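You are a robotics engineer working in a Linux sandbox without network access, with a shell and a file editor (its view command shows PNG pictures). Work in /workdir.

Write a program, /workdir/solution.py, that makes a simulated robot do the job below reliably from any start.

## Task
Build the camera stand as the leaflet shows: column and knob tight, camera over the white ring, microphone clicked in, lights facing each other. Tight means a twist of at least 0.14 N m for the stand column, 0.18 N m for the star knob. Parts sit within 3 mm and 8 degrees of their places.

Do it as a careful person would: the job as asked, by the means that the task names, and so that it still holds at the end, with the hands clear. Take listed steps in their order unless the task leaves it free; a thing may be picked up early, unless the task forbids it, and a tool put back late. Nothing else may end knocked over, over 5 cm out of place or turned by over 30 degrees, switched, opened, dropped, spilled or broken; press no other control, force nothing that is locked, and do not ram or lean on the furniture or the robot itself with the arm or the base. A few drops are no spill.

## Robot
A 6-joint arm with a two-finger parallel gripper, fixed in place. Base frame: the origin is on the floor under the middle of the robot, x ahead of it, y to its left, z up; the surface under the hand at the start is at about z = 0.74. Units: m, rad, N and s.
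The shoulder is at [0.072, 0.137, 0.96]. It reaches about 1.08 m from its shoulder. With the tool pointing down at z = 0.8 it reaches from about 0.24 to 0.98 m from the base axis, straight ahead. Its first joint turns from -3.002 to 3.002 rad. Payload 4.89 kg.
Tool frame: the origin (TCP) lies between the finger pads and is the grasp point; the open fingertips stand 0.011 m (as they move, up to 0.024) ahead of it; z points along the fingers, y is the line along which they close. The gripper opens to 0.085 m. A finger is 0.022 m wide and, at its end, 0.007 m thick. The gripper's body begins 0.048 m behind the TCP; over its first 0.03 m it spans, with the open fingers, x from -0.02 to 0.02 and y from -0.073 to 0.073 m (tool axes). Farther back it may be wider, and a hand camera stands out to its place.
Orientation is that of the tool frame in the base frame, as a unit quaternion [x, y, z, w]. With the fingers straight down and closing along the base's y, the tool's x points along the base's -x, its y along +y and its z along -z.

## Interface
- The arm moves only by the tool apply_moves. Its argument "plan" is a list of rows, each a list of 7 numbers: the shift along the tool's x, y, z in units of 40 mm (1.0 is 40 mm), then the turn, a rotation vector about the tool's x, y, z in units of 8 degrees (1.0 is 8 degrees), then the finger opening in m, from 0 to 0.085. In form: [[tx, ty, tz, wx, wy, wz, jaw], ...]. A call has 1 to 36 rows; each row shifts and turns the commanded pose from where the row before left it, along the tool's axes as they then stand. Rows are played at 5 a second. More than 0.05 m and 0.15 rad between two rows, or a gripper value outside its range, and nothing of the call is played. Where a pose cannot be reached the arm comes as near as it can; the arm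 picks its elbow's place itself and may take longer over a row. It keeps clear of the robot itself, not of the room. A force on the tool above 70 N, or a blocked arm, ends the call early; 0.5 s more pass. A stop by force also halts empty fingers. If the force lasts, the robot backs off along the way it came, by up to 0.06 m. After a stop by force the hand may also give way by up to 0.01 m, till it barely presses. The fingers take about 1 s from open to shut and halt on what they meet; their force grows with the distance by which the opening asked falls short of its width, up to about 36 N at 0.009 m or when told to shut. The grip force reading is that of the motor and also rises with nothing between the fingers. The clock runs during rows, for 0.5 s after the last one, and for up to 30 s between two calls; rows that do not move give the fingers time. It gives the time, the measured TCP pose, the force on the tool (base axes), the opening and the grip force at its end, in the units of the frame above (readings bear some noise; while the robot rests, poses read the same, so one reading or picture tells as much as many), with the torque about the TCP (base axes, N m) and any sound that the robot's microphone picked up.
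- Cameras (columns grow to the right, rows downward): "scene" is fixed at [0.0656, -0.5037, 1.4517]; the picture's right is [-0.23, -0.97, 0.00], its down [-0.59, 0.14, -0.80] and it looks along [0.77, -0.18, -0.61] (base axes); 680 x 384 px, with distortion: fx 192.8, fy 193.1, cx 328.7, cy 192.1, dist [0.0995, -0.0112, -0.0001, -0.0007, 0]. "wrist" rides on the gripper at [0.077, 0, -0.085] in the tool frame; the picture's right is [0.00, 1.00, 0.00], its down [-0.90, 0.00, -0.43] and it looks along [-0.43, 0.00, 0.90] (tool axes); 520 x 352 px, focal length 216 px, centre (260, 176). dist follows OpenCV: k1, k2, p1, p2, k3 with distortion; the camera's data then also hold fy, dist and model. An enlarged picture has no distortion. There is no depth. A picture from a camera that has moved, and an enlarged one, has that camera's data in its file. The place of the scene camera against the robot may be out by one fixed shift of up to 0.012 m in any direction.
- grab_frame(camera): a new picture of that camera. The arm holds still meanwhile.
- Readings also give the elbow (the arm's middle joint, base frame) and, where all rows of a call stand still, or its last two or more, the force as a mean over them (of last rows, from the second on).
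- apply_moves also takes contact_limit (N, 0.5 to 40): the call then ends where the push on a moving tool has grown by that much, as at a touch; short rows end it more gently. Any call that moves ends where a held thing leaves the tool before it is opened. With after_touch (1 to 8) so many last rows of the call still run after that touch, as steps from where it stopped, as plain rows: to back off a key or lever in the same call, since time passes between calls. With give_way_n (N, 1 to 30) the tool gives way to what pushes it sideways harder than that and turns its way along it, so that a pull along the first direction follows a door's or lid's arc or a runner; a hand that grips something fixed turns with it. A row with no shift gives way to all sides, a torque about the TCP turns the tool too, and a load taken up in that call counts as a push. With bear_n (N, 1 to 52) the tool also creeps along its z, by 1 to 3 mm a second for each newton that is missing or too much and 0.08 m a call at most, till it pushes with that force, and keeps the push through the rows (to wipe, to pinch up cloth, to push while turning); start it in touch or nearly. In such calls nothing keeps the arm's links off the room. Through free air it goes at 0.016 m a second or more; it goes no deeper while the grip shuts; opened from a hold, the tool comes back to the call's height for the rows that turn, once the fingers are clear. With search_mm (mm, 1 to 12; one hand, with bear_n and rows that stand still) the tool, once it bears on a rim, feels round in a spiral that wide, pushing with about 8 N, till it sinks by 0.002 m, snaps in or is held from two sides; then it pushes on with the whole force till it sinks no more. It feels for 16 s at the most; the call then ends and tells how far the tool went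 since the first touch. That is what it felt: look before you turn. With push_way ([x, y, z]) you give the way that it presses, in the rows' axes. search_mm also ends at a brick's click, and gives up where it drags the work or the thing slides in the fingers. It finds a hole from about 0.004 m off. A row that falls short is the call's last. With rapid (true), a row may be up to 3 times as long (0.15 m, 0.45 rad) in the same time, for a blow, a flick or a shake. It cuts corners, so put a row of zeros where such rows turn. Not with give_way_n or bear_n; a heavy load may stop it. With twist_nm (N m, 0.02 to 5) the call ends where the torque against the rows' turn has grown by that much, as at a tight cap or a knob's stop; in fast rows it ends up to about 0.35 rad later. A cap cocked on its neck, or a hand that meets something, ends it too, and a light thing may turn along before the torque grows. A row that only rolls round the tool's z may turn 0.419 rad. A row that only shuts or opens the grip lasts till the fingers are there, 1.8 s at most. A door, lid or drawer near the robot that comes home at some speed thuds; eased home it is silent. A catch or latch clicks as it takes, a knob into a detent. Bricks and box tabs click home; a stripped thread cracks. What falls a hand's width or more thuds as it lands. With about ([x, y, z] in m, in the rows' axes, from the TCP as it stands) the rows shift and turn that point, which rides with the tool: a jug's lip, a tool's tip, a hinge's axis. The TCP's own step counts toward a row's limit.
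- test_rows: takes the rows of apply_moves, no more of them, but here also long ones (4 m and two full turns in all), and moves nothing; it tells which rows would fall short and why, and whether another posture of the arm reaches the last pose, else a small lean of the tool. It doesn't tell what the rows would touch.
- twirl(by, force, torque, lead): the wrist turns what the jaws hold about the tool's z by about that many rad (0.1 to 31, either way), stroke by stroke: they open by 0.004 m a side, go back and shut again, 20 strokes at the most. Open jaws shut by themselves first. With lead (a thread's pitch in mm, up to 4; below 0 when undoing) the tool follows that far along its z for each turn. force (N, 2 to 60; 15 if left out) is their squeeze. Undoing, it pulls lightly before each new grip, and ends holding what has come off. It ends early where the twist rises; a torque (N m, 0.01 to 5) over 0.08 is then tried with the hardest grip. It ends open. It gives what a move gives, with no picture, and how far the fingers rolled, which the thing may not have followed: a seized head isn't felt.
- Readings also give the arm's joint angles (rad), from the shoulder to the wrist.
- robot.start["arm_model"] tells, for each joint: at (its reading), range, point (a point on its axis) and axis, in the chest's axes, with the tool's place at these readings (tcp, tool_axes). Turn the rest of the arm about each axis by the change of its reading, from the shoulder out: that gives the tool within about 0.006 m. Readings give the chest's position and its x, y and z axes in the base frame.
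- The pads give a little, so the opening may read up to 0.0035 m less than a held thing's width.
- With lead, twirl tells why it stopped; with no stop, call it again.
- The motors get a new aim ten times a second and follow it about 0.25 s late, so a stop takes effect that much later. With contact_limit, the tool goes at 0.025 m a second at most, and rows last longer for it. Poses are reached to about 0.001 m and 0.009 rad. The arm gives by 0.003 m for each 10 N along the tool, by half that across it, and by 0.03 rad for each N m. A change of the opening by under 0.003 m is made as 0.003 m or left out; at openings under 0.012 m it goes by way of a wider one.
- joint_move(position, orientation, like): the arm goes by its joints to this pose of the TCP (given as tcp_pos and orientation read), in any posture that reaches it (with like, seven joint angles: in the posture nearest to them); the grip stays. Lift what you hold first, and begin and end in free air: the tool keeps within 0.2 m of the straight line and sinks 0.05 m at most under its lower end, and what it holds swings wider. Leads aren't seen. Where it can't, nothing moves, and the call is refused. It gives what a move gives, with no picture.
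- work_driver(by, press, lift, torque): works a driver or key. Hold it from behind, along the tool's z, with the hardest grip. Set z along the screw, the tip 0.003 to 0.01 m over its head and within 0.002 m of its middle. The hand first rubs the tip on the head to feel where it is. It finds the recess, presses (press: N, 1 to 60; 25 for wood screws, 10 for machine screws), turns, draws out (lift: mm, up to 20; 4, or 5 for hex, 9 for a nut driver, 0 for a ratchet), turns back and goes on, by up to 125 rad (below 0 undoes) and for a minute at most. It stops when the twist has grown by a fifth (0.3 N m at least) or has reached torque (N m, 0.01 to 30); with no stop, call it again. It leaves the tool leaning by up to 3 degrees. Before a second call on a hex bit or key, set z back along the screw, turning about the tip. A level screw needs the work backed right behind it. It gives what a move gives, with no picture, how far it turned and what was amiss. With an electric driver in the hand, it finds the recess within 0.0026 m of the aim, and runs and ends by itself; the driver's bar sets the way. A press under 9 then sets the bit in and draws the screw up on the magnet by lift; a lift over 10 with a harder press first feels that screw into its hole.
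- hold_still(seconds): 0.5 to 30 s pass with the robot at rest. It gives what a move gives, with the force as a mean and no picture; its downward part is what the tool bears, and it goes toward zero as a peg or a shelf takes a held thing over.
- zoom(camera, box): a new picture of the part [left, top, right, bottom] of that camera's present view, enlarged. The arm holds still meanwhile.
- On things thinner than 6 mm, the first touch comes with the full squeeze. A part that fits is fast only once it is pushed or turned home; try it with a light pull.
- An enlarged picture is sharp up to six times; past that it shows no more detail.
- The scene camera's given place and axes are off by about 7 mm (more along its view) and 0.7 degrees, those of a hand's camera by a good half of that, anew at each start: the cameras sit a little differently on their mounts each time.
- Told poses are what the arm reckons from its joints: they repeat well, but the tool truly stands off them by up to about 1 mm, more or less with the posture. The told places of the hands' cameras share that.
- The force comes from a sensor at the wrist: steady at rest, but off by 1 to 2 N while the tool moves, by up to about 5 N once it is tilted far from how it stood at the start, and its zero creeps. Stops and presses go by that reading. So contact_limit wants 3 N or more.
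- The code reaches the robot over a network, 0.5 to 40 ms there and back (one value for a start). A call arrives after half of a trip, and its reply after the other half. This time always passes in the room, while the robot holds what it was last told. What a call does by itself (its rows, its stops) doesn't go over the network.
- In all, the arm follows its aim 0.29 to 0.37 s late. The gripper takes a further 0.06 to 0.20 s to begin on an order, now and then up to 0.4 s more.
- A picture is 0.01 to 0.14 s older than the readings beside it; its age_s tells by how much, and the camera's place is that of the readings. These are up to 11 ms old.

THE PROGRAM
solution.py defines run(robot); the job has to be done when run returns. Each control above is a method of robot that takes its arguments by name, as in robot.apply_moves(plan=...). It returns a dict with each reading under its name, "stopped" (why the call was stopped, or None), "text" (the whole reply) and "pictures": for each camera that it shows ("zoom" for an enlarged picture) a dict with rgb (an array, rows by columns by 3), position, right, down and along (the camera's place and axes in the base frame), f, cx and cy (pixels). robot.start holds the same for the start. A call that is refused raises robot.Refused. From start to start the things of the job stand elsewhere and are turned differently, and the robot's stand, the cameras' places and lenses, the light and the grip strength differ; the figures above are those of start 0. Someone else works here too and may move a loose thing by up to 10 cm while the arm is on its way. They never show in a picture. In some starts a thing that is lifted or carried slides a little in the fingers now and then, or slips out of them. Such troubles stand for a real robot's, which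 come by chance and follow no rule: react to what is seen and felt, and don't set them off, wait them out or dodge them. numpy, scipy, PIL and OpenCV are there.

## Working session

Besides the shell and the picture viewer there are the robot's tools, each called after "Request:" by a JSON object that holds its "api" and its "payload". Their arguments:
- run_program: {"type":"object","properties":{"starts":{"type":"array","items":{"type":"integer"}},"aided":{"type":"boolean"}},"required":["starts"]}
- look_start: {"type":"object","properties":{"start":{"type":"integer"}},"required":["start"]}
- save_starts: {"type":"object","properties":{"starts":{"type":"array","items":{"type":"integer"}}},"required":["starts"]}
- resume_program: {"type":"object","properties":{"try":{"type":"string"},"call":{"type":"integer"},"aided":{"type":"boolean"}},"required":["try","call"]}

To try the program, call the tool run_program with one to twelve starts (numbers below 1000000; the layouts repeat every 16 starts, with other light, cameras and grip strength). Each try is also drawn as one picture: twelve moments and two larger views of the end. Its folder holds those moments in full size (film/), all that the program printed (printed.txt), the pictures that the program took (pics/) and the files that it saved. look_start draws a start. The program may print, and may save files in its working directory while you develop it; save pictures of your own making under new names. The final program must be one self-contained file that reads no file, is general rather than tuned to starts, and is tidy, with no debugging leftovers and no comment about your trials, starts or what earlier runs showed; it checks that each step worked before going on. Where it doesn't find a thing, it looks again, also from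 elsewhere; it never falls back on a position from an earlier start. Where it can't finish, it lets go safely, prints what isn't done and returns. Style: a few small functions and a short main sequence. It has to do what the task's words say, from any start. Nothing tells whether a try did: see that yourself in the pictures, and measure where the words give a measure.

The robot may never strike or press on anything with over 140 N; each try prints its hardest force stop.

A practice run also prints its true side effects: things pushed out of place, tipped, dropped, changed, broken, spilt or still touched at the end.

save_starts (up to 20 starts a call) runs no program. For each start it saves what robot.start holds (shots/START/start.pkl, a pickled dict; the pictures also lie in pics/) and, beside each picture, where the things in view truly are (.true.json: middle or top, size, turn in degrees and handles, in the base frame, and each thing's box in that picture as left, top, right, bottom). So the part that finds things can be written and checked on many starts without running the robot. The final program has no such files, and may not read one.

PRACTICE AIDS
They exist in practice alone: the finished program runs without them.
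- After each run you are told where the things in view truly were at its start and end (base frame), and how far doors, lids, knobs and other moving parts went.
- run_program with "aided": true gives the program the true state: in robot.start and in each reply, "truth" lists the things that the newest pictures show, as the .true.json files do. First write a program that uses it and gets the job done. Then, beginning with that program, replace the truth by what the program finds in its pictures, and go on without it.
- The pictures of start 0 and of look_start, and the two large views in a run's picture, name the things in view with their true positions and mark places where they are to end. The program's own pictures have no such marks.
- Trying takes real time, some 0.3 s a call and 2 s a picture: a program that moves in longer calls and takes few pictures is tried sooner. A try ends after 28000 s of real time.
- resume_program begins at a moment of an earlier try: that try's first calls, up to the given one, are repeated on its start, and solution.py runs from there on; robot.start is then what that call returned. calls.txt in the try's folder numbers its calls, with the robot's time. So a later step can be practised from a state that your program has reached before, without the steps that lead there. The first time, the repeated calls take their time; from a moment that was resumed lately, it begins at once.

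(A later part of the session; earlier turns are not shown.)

```bash
cd /workdir; cat src/h_work.py
```

```text
# ---------------------------------------------------------------- looking, taking and setting down

SEARCH_ORDER = [MIC_BOARD, POST_BOARD, ARM, COLUMN, CUBE, LIGHT, LIGHT, KNOB, MIC, COLLAR, WASHER, WEIGHT, POST, POST, LEAFLET]
SIDE_STEPS = [[(-80, 0, 0), (-70, 0, -40), (60, 0, -20), (-50, 0, -90), (0, 0, -80)],
              [(x, side * 70, z) for x, z in ((-30, -10), (0, -30), (-50, -60)) for side in (1, -1)]]
SURE = 0.4


class Worker:
    """The robot together with what it knows of the table."""

    def __init__(self, robot):
        self.robot, self.arm = robot, Arm(robot)
        self.room = Thing(ROOM, shift([0.65, -0.15, TABLE]))
        self.built, self.lying, self.doubted = [], [], []
        self.held = self.grip_pose = None

    def around(self, *without):
        return [thing for thing in self.built + self.lying if thing not in (self.held, *without)]

    def obstacles(self, *without):
        return [self.room, *self.around(*without)]

    def in_hand(self, tool):
        """A list of what the hand holds, as it would stand with the tool at this pose."""
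        return [Thing(self.held.kind, tool @ inverse(self.grip_pose))] if self.held else []

    def balls(self):
        """Balls that fill the hand and what it holds."""
        skins = [thing.skin() for thing in self.in_hand(np.eye(4))]
        return np.vstack([hand_balls(self.arm.width), *[np.column_stack([skin, np.full(len(skin), MM)]) for skin in skins]])

    def go(self, goal):
        """Moves through free air."""
        for corner in route(self.arm.aim, goal, self.balls(), self.obstacles()):
            if length(corner - self.arm.aim).max() > 1e-3 and not self.arm.travel(glide(self.arm.aim, corner)):
                raise Lost(f"the arm was stopped on its way: {self.arm.reply['stopped']}")
            self.check_grip()

    def check_grip(self):
        if self.held and self.arm.width < 3 * MM:
            name, self.held = self.held.kind.name, None
            raise Lost(f"the {name} slipped out of the fingers")

    def picture(self, point, radius):
        view = self.arm.picture(point, radius)
        view.held = self.in_hand(self.arm.pose)
        return view

    def look(self, point, eye, radius, heading=None):
        """A picture of a point from the eye, or from as near to it as the hand can come."""
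        like = self.arm.aim if heading is None else turn(heading * DEG * Z) @ DOWN
        tools = np.concatenate([viewpoints(point, eye + pull * (HOME + 0.1 * Z - eye)) for pull in np.arange(6) * 0.1])
        costs = np.repeat(np.arange(6), len(tools) // 6) + [length(rotation_between(like, tool)) for tool in tools]
        costs += 100 * ((posture(tools)[0] < 0.1) | (clearance(tools, self.balls(), self.obstacles()) < 0.02))
        if costs.min() > 100:
            raise Trouble("there is no place to look from")
        self.go(tools[costs.argmin()])
        return self.picture(point, radius)

    def find_base(self):
        """Finds the base, and with it how the camera sits on the hand."""
        for side in (-0.15, -0.15, -0.4, 0.15, -0.15):
            View.mount_error = np.eye(4)
            views = [self.look(np.array([0.65, side, TABLE]), np.array([0.5, side + y, 1.2]), 0.3, 0) for y in (0.1, -0.1)]
            base = find(BASE, Volume(views, (0.68, -0.1), (0.42, 0.6)), views, [])[0]
            middle = base.pose[:3, 3]
            if base.score > 0.35:
                views = [self.look(middle, middle + [x, y, 0.36], 0.15, heading)
                         for x, y, heading in ((-0.12, 0, 0), (0, 0.1, 90), (0.05, 0, 180), (0, -0.1, -90))]
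                spot = carry(calibrate(*base, views), np.array([*WHITE_RING, 18]) * MM)
                views += [self.look(spot, spot + 0.2 * Z, 0.06, heading) for heading in (-90, 90)]
                base.pose = calibrate(*base, views)
                scores = [agreement(*base, [view]) for view in views]
                log('calibrated', base.pose[:3, 3], np.array(scores), me())
                if min(scores) > 0.45:
                    self.built, self.room.pose = [base], shift(middle)
                    return
        raise Trouble("the base is nowhere to be seen")

    def survey(self, attempt=0):
        """Looks over the whole table and finds everything that isn't built in yet."""
        middle, step = self.room.pose[:3, 3], 0.06 * ((attempt + 1) % 3 - 1)
        sides = np.array([0.45, 0.22, 0, -0.22, -0.45]) + step
        views = [self.look(middle + [-0.04, y, 0], middle + [-0.18 + step, 0.9 * y, 0.42], 0.22, 0) for y in sides]
        views += [self.look(middle + [0.17, y, 0], middle + [0.11 - step, 0.9 * y, 0.43], 0.22, 180) for y in sides[::-1]]
        views += [self.look(middle + [0.4, y, 0.05], middle + [0.05, y / 2, 0.42], 0.3, 180) for y in (0.05, -0.3)]
        volume = Volume(views, middle[:2] + [0.1, 0], (0.44, 0.68))
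        self.move_built(find(BASE, volume, views, self.built[1:], [self.built[0].pose])[0].pose)
        check('base', self.built[0])
        wanted, before, self.lying = list(SEARCH_ORDER), self.lying, [self.held] if self.held else []
        for thing in self.built[1:] + self.lying:
            wanted.remove(thing.kind)
        for kind in wanted:
            boards = [t for t in self.lying if t.kind is POST_BOARD and kind is POST]
            hints = [board.pose @ shift(np.array([*at, 8]) * MM) for board in boards for at in POST_HOLDERS]
            tried = find(kind, volume, views, self.around(), hints + [t.pose for t in before if t.kind is kind], self.doubted)
            if tried and tried[0].score > 0.25:
                self.lying.append(tried[0] if kind in FURNITURE else polish(tried[0], views, self.around()))
                check('found', self.lying[-1], [round(float(t.score), 2) for t in tried if length(t.middle - self.lying[-1].middle) > .02][:1])

    def move_built(self, base_pose):
        motion = base_pose @ inverse(self.built[0].pose)
        for thing in self.built:
            thing.pose = motion @ thing.pose

    def close_ups(self, thing, tool, point, radius):
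        """Pictures of a thing round a point, from two sides of a tool pose and last from that pose."""
        skin = thing.skin(400)
        near, poses = skin[length(skin - point) < radius], []
        for offsets in SIDE_STEPS:
            tools = tool @ np.array([shift(np.array(offset) * MM) for offset in offsets])
            tools = tools[(posture(tools)[0] > 0.05) & (clearance(tools, self.balls(), self.obstacles()) > 8 * MM)]
            shown = [unhidden(near, (t @ CAMERA_MOUNT)[:3, 3], [(hand_shape(self.arm.width), t), *self.in_hand(t), *self.around(thing)],
                              2.5 * MM).mean() - 0.03 * k for k, t in enumerate(tools)]
            poses += [tools[np.argmax(shown)]] if shown else []
        views = []
        for pose in [*poses, tool]:
            self.go(pose)
            views.append(self.picture(point, radius))
        return views

    def inspect(self, thing, tool):
        """Measures a thing from close by, ending at this tool pose."""
        views = self.close_ups(thing, tool, thing.middle, thing.shape.radius + 8 * MM)
        seen = polish(thing, views, self.around(thing))
        check('inspect', seen, (seen.middle - thing.middle) / MM)
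        if seen.score < SURE or agreement(*seen, views[-1:], self.around(thing), few=0) < 0.5 * seen.score:
            self.doubted.append(Thing(thing.kind, thing.pose))
            raise Lost(f"the {thing.kind.name} is not where it was")
        thing.pose = seen.pose

    def choose_grip(self, thing, goal, rise):
        """How to take a thing: (grip, spin for taking, spin for setting down, the pose to set it down in first or None)."""
        kind, things, grips = thing.kind, self.obstacles(thing), grips_of(thing.kind)
        own = np.array([grip.cost for grip in grips])
        taking, spins = ratings(kind, thing.pose, things, like=self.arm.aim)
        placing, last_spins = ratings(kind, goal, things, raised(rise))
        placing += [0 if grip.firm else 4 for grip in grips]
        direct = own + taking + placing
        options = [(direct.min(), direct.argmin(), last_spins, None)]
        for stop in stops(kind, self.around(thing)) if direct.min() > 2.5 else ():
            setting, stop_spins = ratings(kind, stop, things, raised(0.04))
            first, second = own + taking + setting, min((own + setting + placing).min(), 6 - 2 * stop[2, 2])
            options.append((first.min() + second + 0.5, first.argmin(), stop_spins, stop))
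        cost, index, last_spins, stop = min(options, key=lambda option: option[0])
        if not np.isfinite(cost):
            raise Lost(f"the {kind.name} can't be gripped where it lies")
        log('grip', kind.name, round(cost, 2), 'direct', round(direct.min(), 2), 'lean', round(np.arccos(-grips[index].poses[0][2, 2]) / DEG), 'stop', None if stop is None else stop[:3, 2:].T.round(3).tolist())
        return grips[index], spins[index], last_spins[index], stop

    def take(self, thing, goal, rise):
        """Picks a thing up so that it can be put at the goal, setting it down on the way where it has to be gripped anew."""
        for _ in range(4):
            self.arm.set_jaw(0.085)
            grip, spin, _, _ = self.choose_grip(thing, goal, rise)
            for _ in range(2):
                self.inspect(thing, backed_off(thing.pose @ grip.poses[spin]))
                grip, spin, last_spin, stop = self.choose_grip(thing, goal, rise)
                if length(rotation_between(self.arm.aim, thing.pose @ grip.poses[spin])) < 50 * DEG:
                    break
            self.grasp(thing, grip, spin, last_spin)
            if stop is None:
                return
            self.set_down(stop)
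        raise Trouble(f"the {thing.kind.name} could not be brought into the right grip")

    def grasp(self, thing, grip, spin, last_spin):
        tool, arm = thing.pose @ grip.poses[spin], self.arm
        loose = [other for other in self.around(thing) if other.kind not in (POST_BOARD, MIC_BOARD, BASE)]
        openings = grip.width + np.array([20, 16, 13, 10]) * MM
        arm.jaw = next((w for w in openings if clearance(tool[None], hand_balls(w), loose)[0] > 2.5 * MM), openings[-1])
        self.go(backed_off(tool, 0.04))
        if not arm.follow([tool], contact_limit=6) and length(arm.pose[:3, 3] - tool[:3, 3]) > 3 * MM:
            arm.follow([backed_off(tool)])
            raise Lost(f"the fingers met something on the way to the {thing.kind.name}")
        arm.set_jaw(0)
        log('grasped', arm.width, grip.width, arm.force, (inverse(tool) @ arm.pose)[:3, 3] / MM)
        if abs(arm.width - grip.width) > 4 * MM:
            self.let_go(grip.width)
            raise Lost(f"the fingers missed the {thing.kind.name}")
        miss = inverse(tool) @ arm.pose
        self.held, self.grip_pose = thing, grip.poses[last_spin] @ miss @ shift(-miss[1, 3] * Y)
        self.lift(grip.poses[spin] @ miss)

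    def lift(self, grip_pose):
        """Raises the held thing till it is clear of everything."""
        skin = Thing(self.held.kind, self.arm.pose @ inverse(grip_pose)).skin()
        rise = next((r for r in (0.035, 0.05, 0.07) if gaps(skin + r * Z, np.zeros(len(skin)), self.around()) > 6 * MM), 0.07)
        self.arm.follow([shift(rise * Z) @ self.arm.aim], contact_limit=25)
        self.check_grip()

    def measure_held(self):
        """Sees how the held thing sits in the fingers; tells whether that is clear."""
        thing, = self.in_hand(self.arm.pose)
        view = self.arm.picture(thing.middle, min(thing.shape.radius + 8 * MM, 0.09))
        centre, axes = carry(self.grip_pose, (fingertip(self.arm.width) - 6 * MM) * Z), view.tool[:3, :3]
        step = min(3 * MM / length(thing.shape.skin - centre).max(), 8 * DEG)
        guesses = [shift(-slide * Z) @ turn_about(carry(thing.pose, centre), pivot * axes[:, 1]) @ thing.pose
                   for slide, pivot in product(np.arange(-3, 16, 3) * MM, np.arange(-35 * DEG, 35 * DEG, step))]
        guesses.sort(key=lambda pose: -agreement(thing.shape, pose, [view], width=1.2 * MM))
        firm, loose = ([slide, 0.5 * MM, slide, 0.007, pivot, 0.007] for slide, pivot in ((0.5 * MM, 0.02), (2 * MM, step)))
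        tried = [fit(thing.shape, pose, [view], slack, 3 * MM, (), axes, centre)
                 for pose, slack in [(thing.pose, firm), (thing.pose, loose), *[(guess, loose) for guess in guesses[:10]]]]
        scores = np.array([agreement(thing.shape, pose, [view], width=0.4 * MM) for pose in tried])
        scores[:2] += [0.06, 0.03]
        seen = Thing(thing.kind, tried[scores.argmax()]); seen.score = scores.max()
        check('held', seen, scores.argmax(), scores[:2].round(2), (carry(seen.pose, centre) - carry(thing.pose, centre)) @ axes / MM, rotation_between(thing.pose, seen.pose) @ thing.pose[:3, :3].T @ axes / DEG)
        if scores.max() > 0.35:
            self.grip_pose = inverse(tried[scores.argmax()]) @ view.tool
        return scores.max() > 0.35

    def let_go(self, width=0.0):
        """Opens the fingers a little and draws the hand back."""
        for thing in self.in_hand(self.arm.pose):
            self.held.pose, self.held = thing.pose, None
        self.arm.set_jaw(max(self.arm.width, width) + 14 * MM)
        self.arm.follow([backed_off(self.arm.aim)], contact_limit=12)

    def set_down(self, pose):
        self.go(shift(0.035 * Z) @ pose @ self.grip_pose)
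        self.measure_held()
        self.go(shift(0.02 * Z) @ pose @ self.grip_pose)
        self.arm.follow([shift(-5 * MM * Z) @ pose @ self.grip_pose], contact_limit=4)
        log('set down', (self.in_hand(self.arm.pose)[0].pose[:3, 3] - pose[:3, 3]) / MM, self.arm.force)
        self.let_go()

    def put_aside(self):
        """Sets the held thing down in a free place."""
        poses = stops(self.held.kind, self.around(), 4)
        costs = rate(poses @ self.grip_pose, self.arm.width, self.obstacles(), raised(0.04)) - 0.5 * poses[:, 2, 2]
        if not np.isfinite(costs.min()):
            raise Trouble(f"there is no place to put the {self.held.kind.name}")
        self.set_down(poses[costs.argmin()])
```

```bash
cd /workdir; cat src/i_job.py
```

```text
# ---------------------------------------------------------------- the leaflet's steps

Thread = namedtuple("Thread", "pitch twist tool_height width")
Step = namedtuple("Step", "kind parent seat depth thread")
THREAD_LENGTH = 6 * MM


def step(kind, parent, at, height, depth, yaw=0, thread=None):
    """A part goes onto built thing number parent; it sinks by depth from where the two first meet."""
    return Step(kind, parent, shift(np.array([*at, height]) * MM) @ turn(yaw * DEG * Z), depth * MM, thread)


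STEPS = [step(COLUMN, 0, STUD, 25, 12, thread=Thread(1.5, 0.14, 141 * MM, 30 * MM)),
         step(COLLAR, 1, (0, 0), 130, 55),
         step(ARM, 1, (0, 0), 146, 39),
         step(WASHER, 1, (0, 0), 164, 21),
         step(KNOB, 1, (0, 0), 173, 12, thread=Thread(1.25, 0.18, 35 * MM, 42 * MM)),
         step(WEIGHT, 3, PIN, 14, 20),
         step(CUBE, 3, CRADLE, -4, 22),
         step(MIC, 3, JACK, 15, 9),
         step(POST, 0, SOCKETS[0], 18.5, 22.5),
         step(POST, 0, SOCKETS[1], 18.5, 22.5),
         step(LIGHT, 9, (0, 0), 85, 15, yaw=-90),
         step(LIGHT, 10, (0, 0), 85, 15, yaw=90)]


def line_up(worker, step):
    """Brings the held part just over its place, measuring both; returns the tool's pose for the seated part."""
    parent, mouth = worker.built[step.parent], carry(step.seat, step.depth * Z)
    others, above = worker.around(parent), raised(step.depth + 0.02)
    views = worker.close_ups(parent, above(parent.pose @ step.seat @ worker.grip_pose), carry(parent.pose, mouth), 0.04)
    slack = [2 * MM, 2 * MM, 0.7 * MM, 0.002, 0.002, 0.01 if parent.kind in (ARM, POST) else 0.002]
    pose = fit(*parent, views, slack, 4 * MM, others, centre=mouth)
    score = agreement(parent.shape, pose, views, others)
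    seen = Thing(parent.kind, pose); seen.score = score
    check('parent', seen, (carry(pose, mouth) - carry(parent.pose, mouth)) / MM, round(rotation_between(parent.pose, pose)[2] / DEG, 1))
    if score < 0.35:
        raise Lost(f"the {parent.kind.name} is not where it was")
    worker.move_built(shift((carry(pose, mouth) - carry(parent.pose, mouth)) * [1, 1, 0]) @ worker.built[0].pose)
    clear = worker.measure_held()
    seated = pose @ step.seat @ worker.grip_pose
    if not clear or rate(seated[None], worker.arm.width, worker.obstacles(), above)[0] > 12:
        raise Trouble(f"the {step.kind.name} doesn't sit in the fingers as it should")
    worker.go(raised(step.depth + 5 * MM)(seated))
    worker.arm.trim(seated, inverse(worker.grip_pose)[:3, 3])
    log('trimmed', ((worker.arm.pose - seated) @ inverse(worker.grip_pose))[:3, 3] / MM)
    return seated


def lower(worker, step, seated):
    """Lowers the held part into its place, and feels its way where it sticks. A search would turn the camera arm along."""
    arm, rest = worker.arm, seated[2, 3] + THREAD_LENGTH * bool(step.thread)
    arm.sink(rest - 4 * MM, 8)
    log('lowered', (arm.pose - seated)[:3, 3] / MM, arm.force)
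    for way in [dict(give_way_n=2), dict(give_way_n=1.5) if step.parent == 3 else dict(search_mm=3)]:
        if arm.pose[2, 3] > rest + 3 * MM:
            arm.press(9, **way)
            log('searched', (arm.pose - seated)[:3, 3] / MM, arm.force)
    worker.check_grip()
    if arm.pose[2, 3] > rest + 3.5 * MM or (step.kind is MIC and not click_in(arm)):
        worker.lift(worker.grip_pose)
        raise Trouble(f"the {step.kind.name} didn't go into its place")
    arm.ease_off()


def click_in(arm):
    """Pushes a plug till it is heard to click or holds against a light pull."""
    for force in (20, 28):
        if "snap" in arm.press(force):
            return True
        pushed = arm.aim
        holds = not arm.follow([raised(k * MM)(pushed) for k in range(1, 6)], contact_limit=6)
        log('pull', holds, arm.force, (arm.pose - pushed)[:3, 3] / MM)
        arm.follow([pushed])
        if holds:
            return True
    return False


def screw_tight(worker, part, thread):
    """Runs a part down its thread from above, and feels with a last stroke that it is tight."""
    arm = worker.arm
    tools = np.array([part.pose @ turn(k * 15 * DEG * Z) @ shift(thread.tool_height * Z) @ DOWN for k in range(24)])
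    tool = tools[np.abs(posture(tools)[1]).argmin()]
    arm.jaw = thread.width + 16 * MM
    worker.go(backed_off(tool, 0.035))
    arm.follow([tool], contact_limit=8)
    for _ in range(5):
        reply = arm.note(worker.robot.twirl(by=25, force=30, torque=1.3 * thread.twist, lead=thread.pitch))
        arm.aim, arm.jaw = arm.pose, arm.width
        if reply["stopped"] and feels_tight(arm, thread):
            return worker.let_go(thread.width)
    worker.let_go(thread.width)
    raise Trouble(f"the {part.kind.name} doesn't get tight")


def feels_tight(arm, thread):
    arm.follow(glide(arm.aim, arm.aim @ turn(-posture(arm.aim)[1] * Z)))
    before = arm.reply["moment"][2]
    arm.set_jaw(0)
    stopped = not arm.follow([arm.aim @ turn(k * 2.5 * DEG * Z) for k in range(1, 15)], twist_nm=2 * thread.twist)
    log('tight?', stopped, arm.reply['moment'][2] - before, arm.width)
    return abs(arm.width - thread.width) < 4 * MM and (stopped or arm.reply["moment"][2] - before > 1.3 * thread.twist)


def misfit(part, seat):
    """How far a part stands from its seat: sideways, upwards, and by what angle."""
    offset = part.pose[:3, 3] - seat[:3, 3]
    spins = [turn(k * 2 * np.pi / part.kind.spins * Z) for k in range(part.kind.spins)]
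    angle = length(swing(part.pose[:3, 2], Z)) if part.kind.spins > 4 else min(length(rotation_between(part.pose @ s, seat)) for s in spins)
    return length(offset[:2]), offset[2], angle


def is_seated(part, seat, high=0.0):
    sideways, upwards, angle = misfit(part, seat)
    return sideways < 4 * MM and -3.5 * MM < upwards < 3 * MM + high and angle < 8 * DEG


def mount(worker, step):
    """Does one step of the leaflet, from wherever its part is now."""
    seat = worker.built[step.parent].pose @ step.seat
    parts = [worker.held] if worker.held else [thing for thing in worker.lying if thing.kind is step.kind]
    if not parts:
        raise Lost(f"the {step.kind.name} is nowhere to be seen")
    part = min(parts, key=lambda thing: (not is_seated(thing, seat, THREAD_LENGTH), -thing.middle[2].round(2), -thing.score))
    if worker.held or not is_seated(part, seat, THREAD_LENGTH * bool(step.thread)):
        if not worker.held:
            worker.take(part, seat, step.depth + 0.02)
        lower(worker, step, line_up(worker, step))
        worker.let_go()
        seat = worker.built[step.parent].pose @ step.seat
        if step.thread:
            worker.inspect(part, worker.arm.aim)
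    if step.thread and is_seated(part, seat, THREAD_LENGTH):
        part.pose = raised(misfit(part, seat)[1])(seat)
        screw_tight(worker, part, step.thread)
        part.pose = seat
    worker.inspect(part, worker.arm.aim)
    log('misfit', np.array(misfit(part, seat)) / [MM, MM, DEG])
    if not is_seated(part, seat):
        raise Trouble(f"the {step.kind.name} doesn't sit in its place")
    part.pose = seat
    worker.lying.remove(part)
    worker.built.append(part)


def measure_arm(worker):
    """Measures how far the camera arm is turned from the white ring."""
    column, beam = worker.built[1], worker.built[3]
    cradle, seat, others = carry(beam.pose, np.array([*CRADLE, 9]) * MM), column.pose @ STEPS[2].seat, worker.around(beam)
    views = [worker.look(cradle, cradle + beam.pose[:3, :3] @ [x, 0, 0.23], 0.07) for x in (-0.06, 0.06)]
    guesses = sorted((beam.pose @ turn(angle * DEG * Z) for angle in np.arange(-30, 31, 1.5)),
                     key=lambda pose: -agreement(beam.shape, pose, views, others, 2 * MM))
    pose = max((fit(beam.shape, pose, views, [0.5 * MM] * 3 + [0.03, 0.03, 0.05], 5 * MM, others, centre=0 * Z) for pose in guesses[:3]),
               key=lambda pose: agreement(beam.shape, pose, views, others))
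    seen = Thing(ARM, pose); seen.score = agreement(beam.shape, pose, views, others)
    check('arm yaw', seen, round(rotation_between(seat, pose)[2] / DEG, 2))
    if agreement(beam.shape, pose, views, others) < SURE:
        raise Lost("the camera arm is not where it was")
    angle = rotation_between(seat, pose)[2]
    beam.pose = seat @ turn(angle * Z)
    for thing, step in zip(worker.built[1:], STEPS):
        if step.parent == 3:
            thing.pose = beam.pose @ step.seat
    return angle


def align_arm(worker):
    """Swings the camera arm over the white ring, with a finger against its cradle."""
    arm, beam, play = worker.arm, worker.built[3], 5 * MM
    for attempt in range(4):
        angle = measure_arm(worker)
        if abs(angle) < (1 + 0.6 * attempt) * DEG:
            return
        arm.jaw = 52 * MM + 2 * play
        tools = np.array([beam.pose @ shift(np.array([*CRADLE, 4]) * MM + fingertip(arm.jaw) * Z) @ turn(yaw * DEG * Z) @ DOWN
                          for yaw in (90, 270)])
        tool = tools[rate(tools, 52 * MM, worker.obstacles(), backed_off).argmin()]
        sweep = -angle - np.sign(angle) * play / length(np.array(CRADLE) * MM)
        worker.go(backed_off(tool))
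        if arm.follow([tool], contact_limit=5):
            shares = np.linspace(0, 1, int(abs(sweep) / (0.6 * DEG)) + 2)
            arm.follow([turn_about(beam.pose[:3, 3], share * sweep * Z) @ tool for share in shares], contact_limit=6)
        arm.set_jaw(0.075)
        arm.follow([backed_off(arm.aim)], contact_limit=8)
        beam.pose = beam.pose @ turn(-angle * Z)
    raise Trouble("the camera arm doesn't swing over the white ring")


def persist(worker, job, *arguments):
    """Tries a job till it works, looking over the table anew where something was lost."""
    lost = False
    for attempt in range(8):
        try:
            if lost:
                worker.survey(attempt)
            if worker.held and attempt % 3 == 0:
                worker.put_aside()
            if attempt and len(worker.built) > 3:
                measure_arm(worker)
            return job(worker, *arguments)
        except Trouble as trouble:
            print(f"Trouble: {trouble}.")
            log('TROUBLE', trouble)
            lost = isinstance(trouble, Lost)
    raise Trouble("the same step failed again and again")


def build(worker):
    if not worker.built:
        worker.find_base()
        worker.survey()
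    for step in STEPS[len(worker.built) - 1:]:
        dump(worker, str(len(worker.built)) + ' ' + step.kind.name)
        persist(worker, mount, step)
        if step.kind in (WASHER, KNOB, MIC) or step is STEPS[-1]:
            persist(worker, align_arm)


def withdraw(worker):
    """Sets down whatever is still held, and takes the hand clear."""
    with suppress(Trouble):
        if worker.held:
            worker.put_aside()
    if worker.held:
        worker.arm.sink(TABLE, 5)
        worker.let_go()
    with suppress(Trouble):
        worker.go(shift(HOME + 0.08 * Z) @ DOWN)


def run(robot):
    worker = Worker(robot)
    try:
        build(worker)
        print("The camera stand is built.")
    except (Trouble, robot.Refused) as trouble:
        left = [step.kind.name for step in STEPS[max(len(worker.built) - 1, 0):]]
        print(f"Not done: {trouble}. Still to be mounted: {', '.join(left) or 'nothing'}.")
    withdraw(worker)
```

View /workdir/start0/pics/000_scene.png

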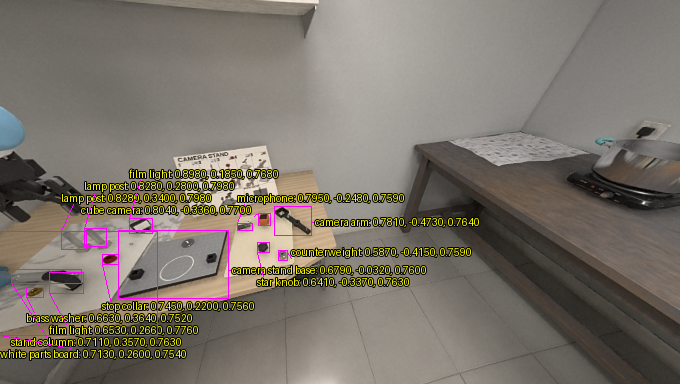

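```bash
cd /workdir; cat dev/ed.py dev/tl.py dev/core.py dev/d3.py dev/p2.py; ls runs | tail -30; ls runs/024_start21; df -h /workdir | tail -1
```

```text
def edit(p, *pairs):
    p='/workdir/'+p; s=open(p).read()
    for a,b in pairs:
        assert s.count(a)==1,(p,a,s.count(a))
        s=s.replace(a,b)
    open(p,'w').write(s)
def between(p,a,b,new):
    p='/workdir/'+p; s=open(p).read(); i=s.index(a); j=s.index(b,i) if b else len(s)
    open(p,'w').write(s[:i]+new+s[j:])
import sys,glob,cv2,numpy as np
# tl.py run cols scale i j k ...   (indices into the run's zoom pictures)
fs=sorted(glob.glob(f'/workdir/runs/{sys.argv[1]}/pics/*zoom.png'),key=lambda f:int(f.split('/')[-1].split('_')[0])); cols=int(sys.argv[2]); sc=float(sys.argv[3])
calls=[int(l.split()[0]) for l in open(f'/workdir/runs/{sys.argv[1]}/calls.txt') if l.split()[-1]=='zoom']
ims=[]
for a in sys.argv[4:]:
    i=int(a) if a[0]!='c' else int(np.argmin(np.abs(np.array(calls)-int(a[1:]))))
    im=cv2.resize(cv2.imread(fs[i]),None,fx=sc,fy=sc,interpolation=cv2.INTER_AREA if sc<1 else cv2.INTER_CUBIC); cv2.putText(im,f'{i} c{calls[i]}',(3,14),0,.5,(0,255,255),1); ims.append(im)
while len(ims)%cols: ims.append(ims[0]*0)
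cv2.imwrite('/workdir/pics/o.png',np.vstack([np.hstack(ims[i:i+cols]) for i in range(0,len(ims),cols)]))
import os
os.environ['OMP_NUM_THREADS']=os.environ['OPENBLAS_NUM_THREADS']='1'
import glob,json,sys,os,pickle,time
_src="".join(open(f).read() for f in sorted(glob.glob("/workdir/src/*.py")))+open("/workdir/dev/x_log.py").read()
open('/workdir/dev/_all.py','w').write(_src)
exec(compile(_src,'/workdir/dev/_all.py','exec'))
np.set_printoptions(precision=4,suppress=True,linewidth=200)
def load(f,jaw=0.085):
    j=json.load(open(f[:-4]+'.json')); j={k:(np.array(v) if isinstance(v,list) else v) for k,v in j.items()}
    j['rgb']=cv2.imread(f)[...,::-1].copy(); v=View(j,jaw); v.name=f; v.raw=j['rgb']; return v
def save(f,im): cv2.imwrite(f,np.ascontiguousarray(im[...,::-1]))
def tile(ims,cols):
    h=max(i.shape[0] for i in ims);w=max(i.shape[1] for i in ims)
    ims=[cv2.copyMakeBorder(i,0,h-i.shape[0],0,w-i.shape[1],0) for i in ims]
    while len(ims)%cols: ims.append(ims[0]*0)
    return np.vstack([np.hstack(ims[i:i+cols]) for i in range(0,len(ims),cols)])
def draw(view,items,sc=1,gamma=0.8,others=()):
    im=(255*(view.raw/255.)**gamma).astype(np.uint8)
    if sc!=1: im=cv2.resize(im,None,fx=sc,fy=sc,interpolation=cv2.INTER_CUBIC)
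    for shape,pose in items:
        e=measure_edges(shape,pose,view,2*MM,[o for o in list(others) if o[1] is not pose])
        if e is None: continue
        sup=(e.strength*np.exp(-0.5*(e.offsets/np.maximum(.6*MM,e.pixel)[:,None])**2)).max(1)
        for p,s in zip((view.project(e.points)[0]+.5)*sc-.5,sup):
            cv2.circle(im,tuple(int(round(x*4)) for x in p),4,(0,255,0) if s>.35 else (255,0,255),-1,cv2.LINE_AA,2)
    return im
def ortho(v,pose,w,h,res,grid=0.01,gamma=.7):
    xs=np.arange(-w,w,res);ys=np.arange(h,-h,-res)
    P=pose[:3,3]+xs[None,:,None]*pose[:3,0]+ys[:,None,None]*pose[:3,1]
    im=cv2.remap(v.raw,v.project(P)[0].astype(np.float32),None,cv2.INTER_CUBIC)
    im=(255*(im/255.)**gamma).astype(np.uint8)
    if grid:
        for k in range(-int(w/grid),int(w/grid)+1):
            for l in range(-int(h/grid),int(h/grid)+1):
                cv2.circle(im,(int(round((k*grid+w)/res)),int(round((h-l*grid)/res))),2 if k==0 or l==0 else 1,(255,0,255) if k==0 or l==0 else (0,255,0),-1)
    return im
def fitdims(make,P,poses,viewsets,free,slack=[.005]*3+[.1]*3,reaches=(4,3,2,1.5,1,1,1),mount=False):
    """make(P)->Shape ; joint fit of poses (one for each view set), dims, optionally the mount"""
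    P=dict(P); poses=list(poses); n=len(poses); nf=len(free); N=6*n+nf+6
    prior=np.diag(1/np.square(list(slack)*n+[3*MM]*nf+([5*MM]*3+[.01]*3 if mount else [1e-8]*6)))
    drift=np.zeros(N)
    for reach in reaches:
        S=make(P); found=[];Js=[]
        dS=[make({**P,k:P[k]+0.01}).solids for k in free]
        for i,(pose,views) in enumerate(zip(poses,viewsets)):
            for v in views:
                e=measure_edges(S,pose,v,reach*MM)
                if e is None: continue
                J=np.zeros((len(e.points),N)); J[:,6*i:6*i+6]=rigid_jacobian(e,carry(pose,S.middle))
                loc=carry(inverse(pose),e.points); nl=e.pulls@pose[:3,:3]
                c=np.array([s.centre for s in S.solids])[e.groups//3];h=np.array([s.half for s in S.solids])[e.groups//3]
                u=np.where(h>1e-6,(loc-c)/np.maximum(h,1e-6),0)
                for k,sol in enumerate(dS):
                    c2=np.array([s.centre for s in sol])[e.groups//3];h2=np.array([s.half for s in sol])[e.groups//3]
                    J[:,6*n+k]=(((c2-c)+u*(h2-h))*nl).sum(1)/(0.01*MM)
                J[:,-6:]=-rigid_jacobian(e,v.pose[:3,3])@np.kron(np.eye(2),v.pose[:3,:3])
                found.append(e);Js.append(J)
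        st=solve(found,Js,prior,drift*0,reach*MM,max(reach/6,.25)*MM)
        for i in range(n): poses[i]=shift(st[6*i:6*i+3])@turn_about(carry(poses[i],S.middle),st[6*i+3:6*i+6])@poses[i]
        for k,name in enumerate(free): P[name]+=st[6*n+k]/MM
        View.mount_error=View.mount_error@shift(st[-6:-3])@turn(st[-3:])
    print({k:round(float(P[k]),2) for k in free})
    return P,poses
def me(): return np.r_[View.mount_error[:3,3]/MM,Rotation.from_matrix(View.mount_error[:3,:3]).as_rotvec()/DEG]
def ps(p): return np.r_[p[:3,3],Rotation.from_matrix(p[:3,:3]).as_euler('xyz')/DEG]
from d2 import *
def zooms(run): return sorted(glob.glob(f'/workdir/runs/{run}/pics/*zoom.png'),key=lambda f:int(f.split('/')[-1].split('_')[0]))
def state(run,n):
    d=pickle.load(open(f'/workdir/runs/{run}/state_{n}.pkl','rb')); View.mount_error=d['mount']
    return [Thing(KINDS[n],p) for n,p in d['built']],[Thing(KINDS[n],p) for n,p in d['lying']]
if __name__=='__main__':
  for run in sys.argv[1:]:
    V=[load(f) for f in zooms(run)[:20]]; built,lying=state(run,1); m=View.mount_error; M=matches(V); print(run,me().round(2))
    sc=lambda:[round(float(settle(t.kind,t.pose,V[8:],[u for u in built+lying if u is not t]).score),2) for t in built+lying[:8]]
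    print('   ',sc())
    for usef in (0,1):
        res=lambda x: np.concatenate([tri(V,*mm,m@shift(x[:3])@turn(x[3:6]),1+usef*x[6])[0] for mm in M]+[x[:3]*100,x[3:6]*30])
        x=np.zeros(7); r0=np.median(abs(res(x)))
        for s in (1,.3): x=least_squares(res,x,loss='cauchy',f_scale=s,x_scale=1e-3).x
        View.mount_error=m@shift(x[:3])@turn(x[3:6]); r=res(x); print('   ',len(r),round(r0,2),round(np.median(abs(r)),2),me().round(2),round(x[6],4),sc() if not usef else '')
from core import *
class R: pass
OUT=[]
def log(*a): OUT.append(a)
import core; core.log=log
jit=float(sys.argv[1]); rng=np.random.default_rng(int(sys.argv[2]))
for k in map(int,sys.argv[3:]):
    r=R(); r.start=pickle.load(open(f'/workdir/shots/{k}/start.pkl','rb')); w=Worker(r)
    T=[Thing(KINDS[n],p) for n,p in pickle.load(open(f'found{k}.pkl','rb'))]
    w.built=T[:1]; w.lying=T[1:] if length(T[-1].middle[:2]-T[0].middle[:2]-[.38,-.15])<.15 else T[1:-1]; w.room.pose=shift(T[0].pose[:3,3]); line=f'{k}:'
    for st in STEPS:
        kind=st.kind; goal=w.built[st.parent].pose@st.seat
        th=max([t for t in w.lying if t.kind is kind],key=lambda t:t.middle[2].round(2)); t0=time.time()
        for _ in range(30 if jit and kind is not POST else 0):
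            p=shift(jit*turn(rng.uniform(0,7)*Z)[:3,0])@turn_about(th.middle,rng.uniform(-3,3)*Z)@th.pose
            if gaps(Thing(kind,p).skin()+.001*Z,np.zeros(len(th.skin())),[t for t in w.around(th) if t.kind not in (POST_BOARD,MIC_BOARD)])>.012: th.pose=p; break
        line+=' '+kind.name.split()[-1][:4]; at=th.middle
        try:
            for i in range(4):
                g,s,s2,stop=w.choose_grip(th,goal,st.depth+.02); c=OUT[-1][2]
                if c>1.5 or i or stop is not None: line+=f'({c:.1f}'+('>' if stop is not None else '')+')'
                if stop is None: break
                th.pose=stop
            else: line+='LOOP'
        except Trouble as e: line+=f'TROUBLE{at.round(2)}'
        th.pose=goal; w.lying.remove(th); w.built.append(th)
        if time.time()-t0>10: line+=f't{time.time()-t0:.0f}'
    print(line,flush=True)
009_start31
010_start21
011_start18
012_start18
013_start18
014_start18
015_start18
016_start18
017_start18
018_start18
019_start18
020_start18
021_start18
022_start18
023_start16
023_start18
023_start20
023_start22
024_start17
024_start19
024_start20
024_start21
024_start23
024_start24
024_start25
024_start26
024_start27
024_start28
024_start30
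024_start31
calls.txt
film
film.png
log.txt
pics
printed.txt
solution.py
state_1.pkl
state_2.pkl
state_3.pkl
state_4.pkl
state_5.pkl
state_6.pkl
state_7.pkl
state_8.pkl
/dev/vda        252G  2.4G   79G   3% /
```

```bash
cd /workdir; for s in 21 26; do echo "#### $s"; awk '/STATE 8/{p=1} /STATE 9/{p=0} p' runs/024_start$s/log.txt | grep -v '^\[[0-9 s]*\] found' | cut -c1-220 | head -60; done
```

```text
#### 21
[357 973s] ===== STATE 8 microphone
[358 976s] grip microphone 2.85 direct 5.28 lean 90 stop [[-0.707, 0.707, 0.0], [0.622, 0.204, 0.758]]
[366 988s] inspect microphone 0.58 err [0.6 1.1 0.9] tilt 90v91 [-0.135  0.586  0.511]
[366 988s] grip microphone 2.82 direct 4.13 lean 90 stop [[-0.707, 0.707, 0.0], [0.622, 0.204, 0.758]]
[369 997s] grasped 0.022 0.022 [ 0.16 -0.22  0.42] [-0.115  0.283 -0.425]
[374 1008s] held microphone 0.63 err [ 0.9 -0.3 -1.3] tilt 87v90 1 [0.54 0.63] [-1.222  0.677  0.858] [-0.   3.3 -0.2]
[376 1012s] set down [-0.504 -0.016  1.38 ] [ 0.2 -0.2 -0.1]
[379 1020s] grip microphone 1.75 direct 1.75 lean 45 stop None
[385 1026s] inspect microphone 0.62 err [-0.2  0.6  0.2] tilt 90v91 [5.4 7.4 0.1]
[385 1026s] grip microphone 1.74 direct 1.74 lean 45 stop None
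[388 1033s] grasped 0.0217 0.022 [0.23 0.21 0.62] [0.01  0.05  0.038]
[397 1048s] parent camera arm 0.84 err [0.1 0.8 0.4] tilt 0v0 yaw -0.2 [0.297 0.187 0.409] -0.0
[398 1048s] held microphone 0.35 err [0.3 0.6 0.9] tilt 2v1 1 [0.31 0.35] [ 0.229  0.369 -0.312] [-0.1 -2.  -0.1]
[398 1048s] TROUBLE the microphone doesn't sit in the fingers as it should
[402 1054s] arm yaw camera arm 0.75 err [-0.3  0.8 -0.1] tilt 0v0 yaw -0.1 -0.42
[410 1065s] parent camera arm 0.85 err [0.2 0.8 0.3] tilt 0v0 yaw -0.1 [ 0.048 -0.023  0.271] -0.0
[411 1065s] held microphone 0.34 err [0.1 0.4 0.8] tilt 2v1 1 [0.31 0.34] [ 0.105  0.39  -0.229] [-0.1 -1.9 -0.1]
[411 1065s] TROUBLE the microphone doesn't sit in the fingers as it should
[415 1071s] arm yaw camera arm 0.73 err [-0.3  0.7  0.1] tilt 0v0 yaw -0.1 -0.39
[422 1081s] parent camera arm 0.85 err [ 0.1  0.7 -0. ] tilt 0v0 yaw -0.2 [-0.09  -0.059 -0.012] -0.1
[423 1081s] held microphone 0.36 err [-0.3  0.2  1. ] tilt 1v1 0 [0.36 0.31] [0.239 0.475 0.085] [-0.143 -0.791 -0.118]
[427 1086s] trimmed [-0.3 -0.1 14. ]
[428 1089s] lowered [-0.4 -0.2  2.2] [ 1.1  0.2 -1.7]
[429 1093s]   < {'bear_n': 20} force: [0.6, 0.1, 20.3] | mean force: [0.29, 0.27, 18.8] | heard: snap
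[429 1093s] pressed [ 0.3  0.3 18.8]
[437 1105s] inspect microphone 0.43 err [ 2.   3.  -2.1] tilt 5v0 BAD [ 2.2  2.9 -2.8]
[437 1105s] misfit [ 5.1 -2.   5. ]
[437 1105s] TROUBLE the microphone doesn't sit in its place
[441 1110s] arm yaw camera arm 0.75 err [-0.2  0.8 -0.3] tilt 1v0 yaw -0.2 -0.43
[442 1114s] grip microphone 0.02 direct 0.02 lean 0 stop None
[448 1120s] inspect microphone 0.53 err [ 0.5  0.8 -0.1] tilt 1v0 [-1.5 -2.2  2. ]
[448 1120s] grip microphone 0.0 direct 0.0 lean 0 stop None
[451 1129s] grasped 0.0217 0.022 [ 0.68 -1.1   0.28] [ 0.07  -0.128 -0.009]
[452 1131s]   < {'contact_limit': 25} force: [0.4, -0.5, -0.8] | mean force: [0.15, -0.16, -0.73] | heard: pop
[460 1139s] parent camera arm 0.82 err [-0.2  0.8  0.2] tilt 0v0 yaw -0.1 [-0.256 -0.008  0.22 ] 0.0
[461 1139s] held microphone 0.33 err [0.4 0.7 0.7] tilt 6v1 5 [0.3  0.27] [-0.135  0.91  -0.366] [ 0.2 -6.5  0. ]
[461 1139s] TROUBLE the microphone doesn't sit in the fingers as it should
[465 1144s] arm yaw camera arm 0.78 err [-0.1  0.7 -0.2] tilt 0v0 yaw -0.2 -0.45
[472 1153s] parent camera arm 0.83 err [-0.3  0.7  0.4] tilt 0v0 yaw -0.1 [-0.132 -0.063  0.449] 0.0
[473 1153s] held microphone 0.34 err [0.7 1.1 2.7] tilt 10v1 BAD 5 [0.31 0.25] [ 0.6  0.6 -2.5] [  0.2 -10.2   0. ]
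[473 1153s] TROUBLE the microphone doesn't sit in the fingers as it should
[477 1159s] arm yaw camera arm 0.72 err [-0.2  0.7  0.1] tilt 0v0 yaw -0.2 -0.46
[484 1167s] parent camera arm 0.83 err [-0.2  0.8  0.3] tilt 0v0 yaw -0.1 [0.108 0.057 0.251] 0.0
[485 1167s] held microphone 0.33 err [0.4 0.5 0.5] tilt 6v1 7 [0.31 0.25] [-0.272  0.467 -0.34 ] [ 0.3 -5.9 -0. ]
[485 1167s] TROUBLE the microphone doesn't sit in the fingers as it should
[485 1167s] TROUBLE there is no place to put the microphone
[489 1173s] arm yaw camera arm 0.77 err [-0.   0.7 -0.2] tilt 0v0 yaw -0.2 -0.44
[496 1182s] parent camera arm 0.83 err [-0.2  0.7  0.4] tilt 0v0 yaw -0.1 [ 0.036 -0.086  0.37 ] 0.1
[497 1182s] held microphone 0.35 err [1.3 0.3 0.6] tilt 7v1 8 [0.31 0.26] [-0.488  0.486 -0.589] [ 0.3 -7.   0. ]
[497 1182s] TROUBLE the microphone doesn't sit in the fingers as it should
[497 1182s] CRASH Traceback (most recent call last):
  File "solution.py", line 1430, in run
    try: body(w)
         ~~~~^^^
  File "solution.py", line 1337, in build
    persist(worker, mount, step)
    ~~~~~~~^^^^^^^^^^^^^^^^^^^^^
  File "solution.py", line 1328, in persist
    raise Trouble("the same step failed again and again")
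<run_path>.Trouble: the same step failed again and again
#### 26
[336 903s] ===== STATE 8 microphone
[337 906s] grip microphone 2.68 direct 4.5 lean 90 stop [[1.0, -0.0, 0.0], [0.671, 0.084, 0.758]]
[344 916s] inspect microphone 0.62 err [-0.4  0.   0.4] tilt 92v91 [ 0.9 -6.4 -0.5]
[344 916s] grip microphone 2.72 direct 7.15 lean 90 stop [[1.0, -0.0, 0.0], [0.671, 0.084, 0.758]]
[347 926s] grasped 0.022 0.022 [ 0.  -0.3  1.8] [-0.464  0.263  0.082]
[352 937s] held microphone 0.66 err [ 0.7  0.6 -0.8] tilt 89v89 9 [0.65 0.66] [-1.135 -0.023  1.423] [-0.003 -0.455  0.122]
[354 941s] set down [ 0.341 -0.255  0.228] [ 0.7 -0.7  1. ]
[357 948s] grip microphone 1.92 direct 1.92 lean 60 stop None
[365 957s] inspect microphone 0.68 err [ 0.  -0.3  1.3] tilt 90v91 [-1.  -1.   2.5]
[365 957s] grip microphone 1.81 direct 1.81 lean 60 stop None
[368 964s] grasped 0.0216 0.022 [ 2.1 -0.   1.5] [ 0.29  -0.13  -0.126]
[378 980s] parent camera arm 0.64 err [-0.   0.5  0.3] tilt 0v0 yaw -0.3 [0.398 0.594 0.314] -0.2
[379 980s] held microphone 0.74 err [ 0.8 -0.7  0.6] tilt 2v1 1 [0.65 0.74] [-0.8 -0.2  1.5] [ 0.  -1.7 -0. ]
[380 982s] trimmed [ 0.1  0.1 14.3]
[381 984s] lowered [-0.1  0.2  9. ] [-0.7 -5.7  0.8]
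[382 989s]   < {'bear_n': 9, 'give_way_n': 2} force: [-1.3, -5.7, 8.8] | mean force: [-1.37, -5.64, 8.32]
[382 989s] pressed [-1.4 -5.6  8.3]
[383 990s] searched [-0.1  0.5  8.9] [-2.4 -5.3  6.3]
[384 995s]   < {'bear_n': 9, 'give_way_n': 1.5} force: [-2.8, -5.8, 8.2] | mean force: [-2.05, -5.74, 8.38]
[384 995s] pressed [-2.  -5.7  8.4]
[385 996s] searched [0.  0.6 8.7] [-0.5 -6.   6.3]
[386 998s] TROUBLE the microphone didn't go into its place
[390 1005s] arm yaw camera arm 0.73 err [-0.1 -0.1  0. ] tilt 0v0 yaw 0.1 -0.85
[398 1017s] parent camera arm 0.63 err [0.  0.2 0.3] tilt 0v0 yaw -0.2 [ 0.058 -0.21   0.332] -0.3
[399 1017s] held microphone 0.76 err [ 0.7 -1.6  0.5] tilt 0v3 0 [0.76 0.73] [-0.009 -0.878  0.156] [ 0.158 -0.162 -0.169]
[400 1020s] trimmed [ 0.3 -0.1 13.9]
[401 1021s] lowered [-0.4  0.   9. ] [-0.9 -6.1  1. ]
[402 1026s]   < {'bear_n': 9, 'give_way_n': 2} force: [0.3, -5.2, 8.1] | mean force: [-0.99, -5.2, 8.35]
[402 1026s] pressed [-1.  -5.2  8.4]
[403 1027s] searched [-0.2  0.8  8.7] [-2.  -4.8  5.8]
[404 1032s]   < {'bear_n': 9, 'give_way_n': 1.5} force: [0.0, -5.4, 8.2] | mean force: [-0.39, -5.23, 8.47]
[404 1032s] pressed [-0.4 -5.2  8.5]
[405 1033s] searched [-0.3  0.6  8.6] [-0.6 -5.1  6.3]
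[406 1036s] TROUBLE the microphone didn't go into its place
[410 1042s] arm yaw camera arm 0.74 err [ 0.1 -0.2  0. ] tilt 0v0 yaw 0.0 -0.88
[418 1054s] parent camera arm 0.65 err [-0.   0.2  0.2] tilt 0v0 yaw -0.3 [-0.027 -0.004  0.177] -0.3
[419 1054s] held microphone 0.76 err [ 1.3 -1.5  0.6] tilt 0v4 0 [0.76 0.74] [-0.104 -0.69   0.057] [ 0.104  0.349 -0.101]
[420 1056s] trimmed [ 0.2  0.3 14.1]
[421 1058s] lowered [0.2 0.1 9.4] [-1.5 -5.7  1.3]
[422 1062s]   < {'bear_n': 9, 'give_way_n': 2} force: [-1.5, -6.5, 8.4] | mean force: [-1.59, -6.09, 8.04]
[422 1062s] pressed [-1.6 -6.1  8. ]
[423 1064s] searched [-0.3  0.7  8.9] [-2.5 -5.7  6.1]
[424 1068s]   < {'bear_n': 9, 'give_way_n': 1.5} force: [-0.6, -6.1, 8.3] | mean force: [-1.05, -5.88, 8.36]
[424 1068s] pressed [-1.  -5.9  8.4]
[425 1070s] searched [-0.3  0.5  8.9] [-0.1 -5.6  5.3]
[426 1072s] TROUBLE the microphone didn't go into its place
[426 1072s] TROUBLE there is no place to put the microphone
[430 1078s] arm yaw camera arm 0.78 err [ 0.2 -0.  -0. ] tilt 0v0 yaw 0.0 -0.88
[438 1091s] parent camera arm 0.66 err [0.  0.1 0. ] tilt 0v0 yaw -0.2 [ 0.018 -0.14   0.014] -0.2
[439 1091s] held microphone 0.75 err [ 0.7 -1.9  0.4] tilt 1v5 0 [0.75 0.73] [-0.012 -0.954  0.132] [ 0.135  0.359 -0.126]
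[440 1093s] trimmed [ 0.2  0.3 14.1]
[441 1094s] lowered [-0.2  0.   9.3] [-0.7 -6.8  1.2]
[442 1099s]   < {'bear_n': 9, 'give_way_n': 2} force: [-0.8, -6.6, 9.3] | mean force: [-1.56, -6.35, 8.41]
[442 1099s] pressed [-1.6 -6.4  8.4]
[443 1100s] searched [-0.2  0.4  9.1] [-0.3 -6.6  5.1]
[444 1105s]   < {'bear_n': 9, 'give_way_n': 1.5} force: [-0.9, -7.0, 8.8] | mean force: [-0.84, -6.6, 8.83]
[444 1105s] pressed [-0.8 -6.6  8.8]
[445 1106s] searched [-0.2  0.4  9.1] [ 0.1 -6.6  3.2]
[446 1109s] TROUBLE the microphone didn't go into its place
[450 1115s] arm yaw camera arm 0.75 err [ 0.1 -0.  -0.2] tilt 0v0 yaw 0.0 -0.9
```

```bash
cd /workdir; python3 dev/tl.py 024_start21 3 0.8 c398 c433 c435 c437 c461 c374; cp pics/o.png pics/o1.png; python3 dev/tl.py 024_start26 3 0.8 c374 c376 c378 c379 c399 c419; cp pics/o.png pics/o2.png
```

```text
(no output)
```

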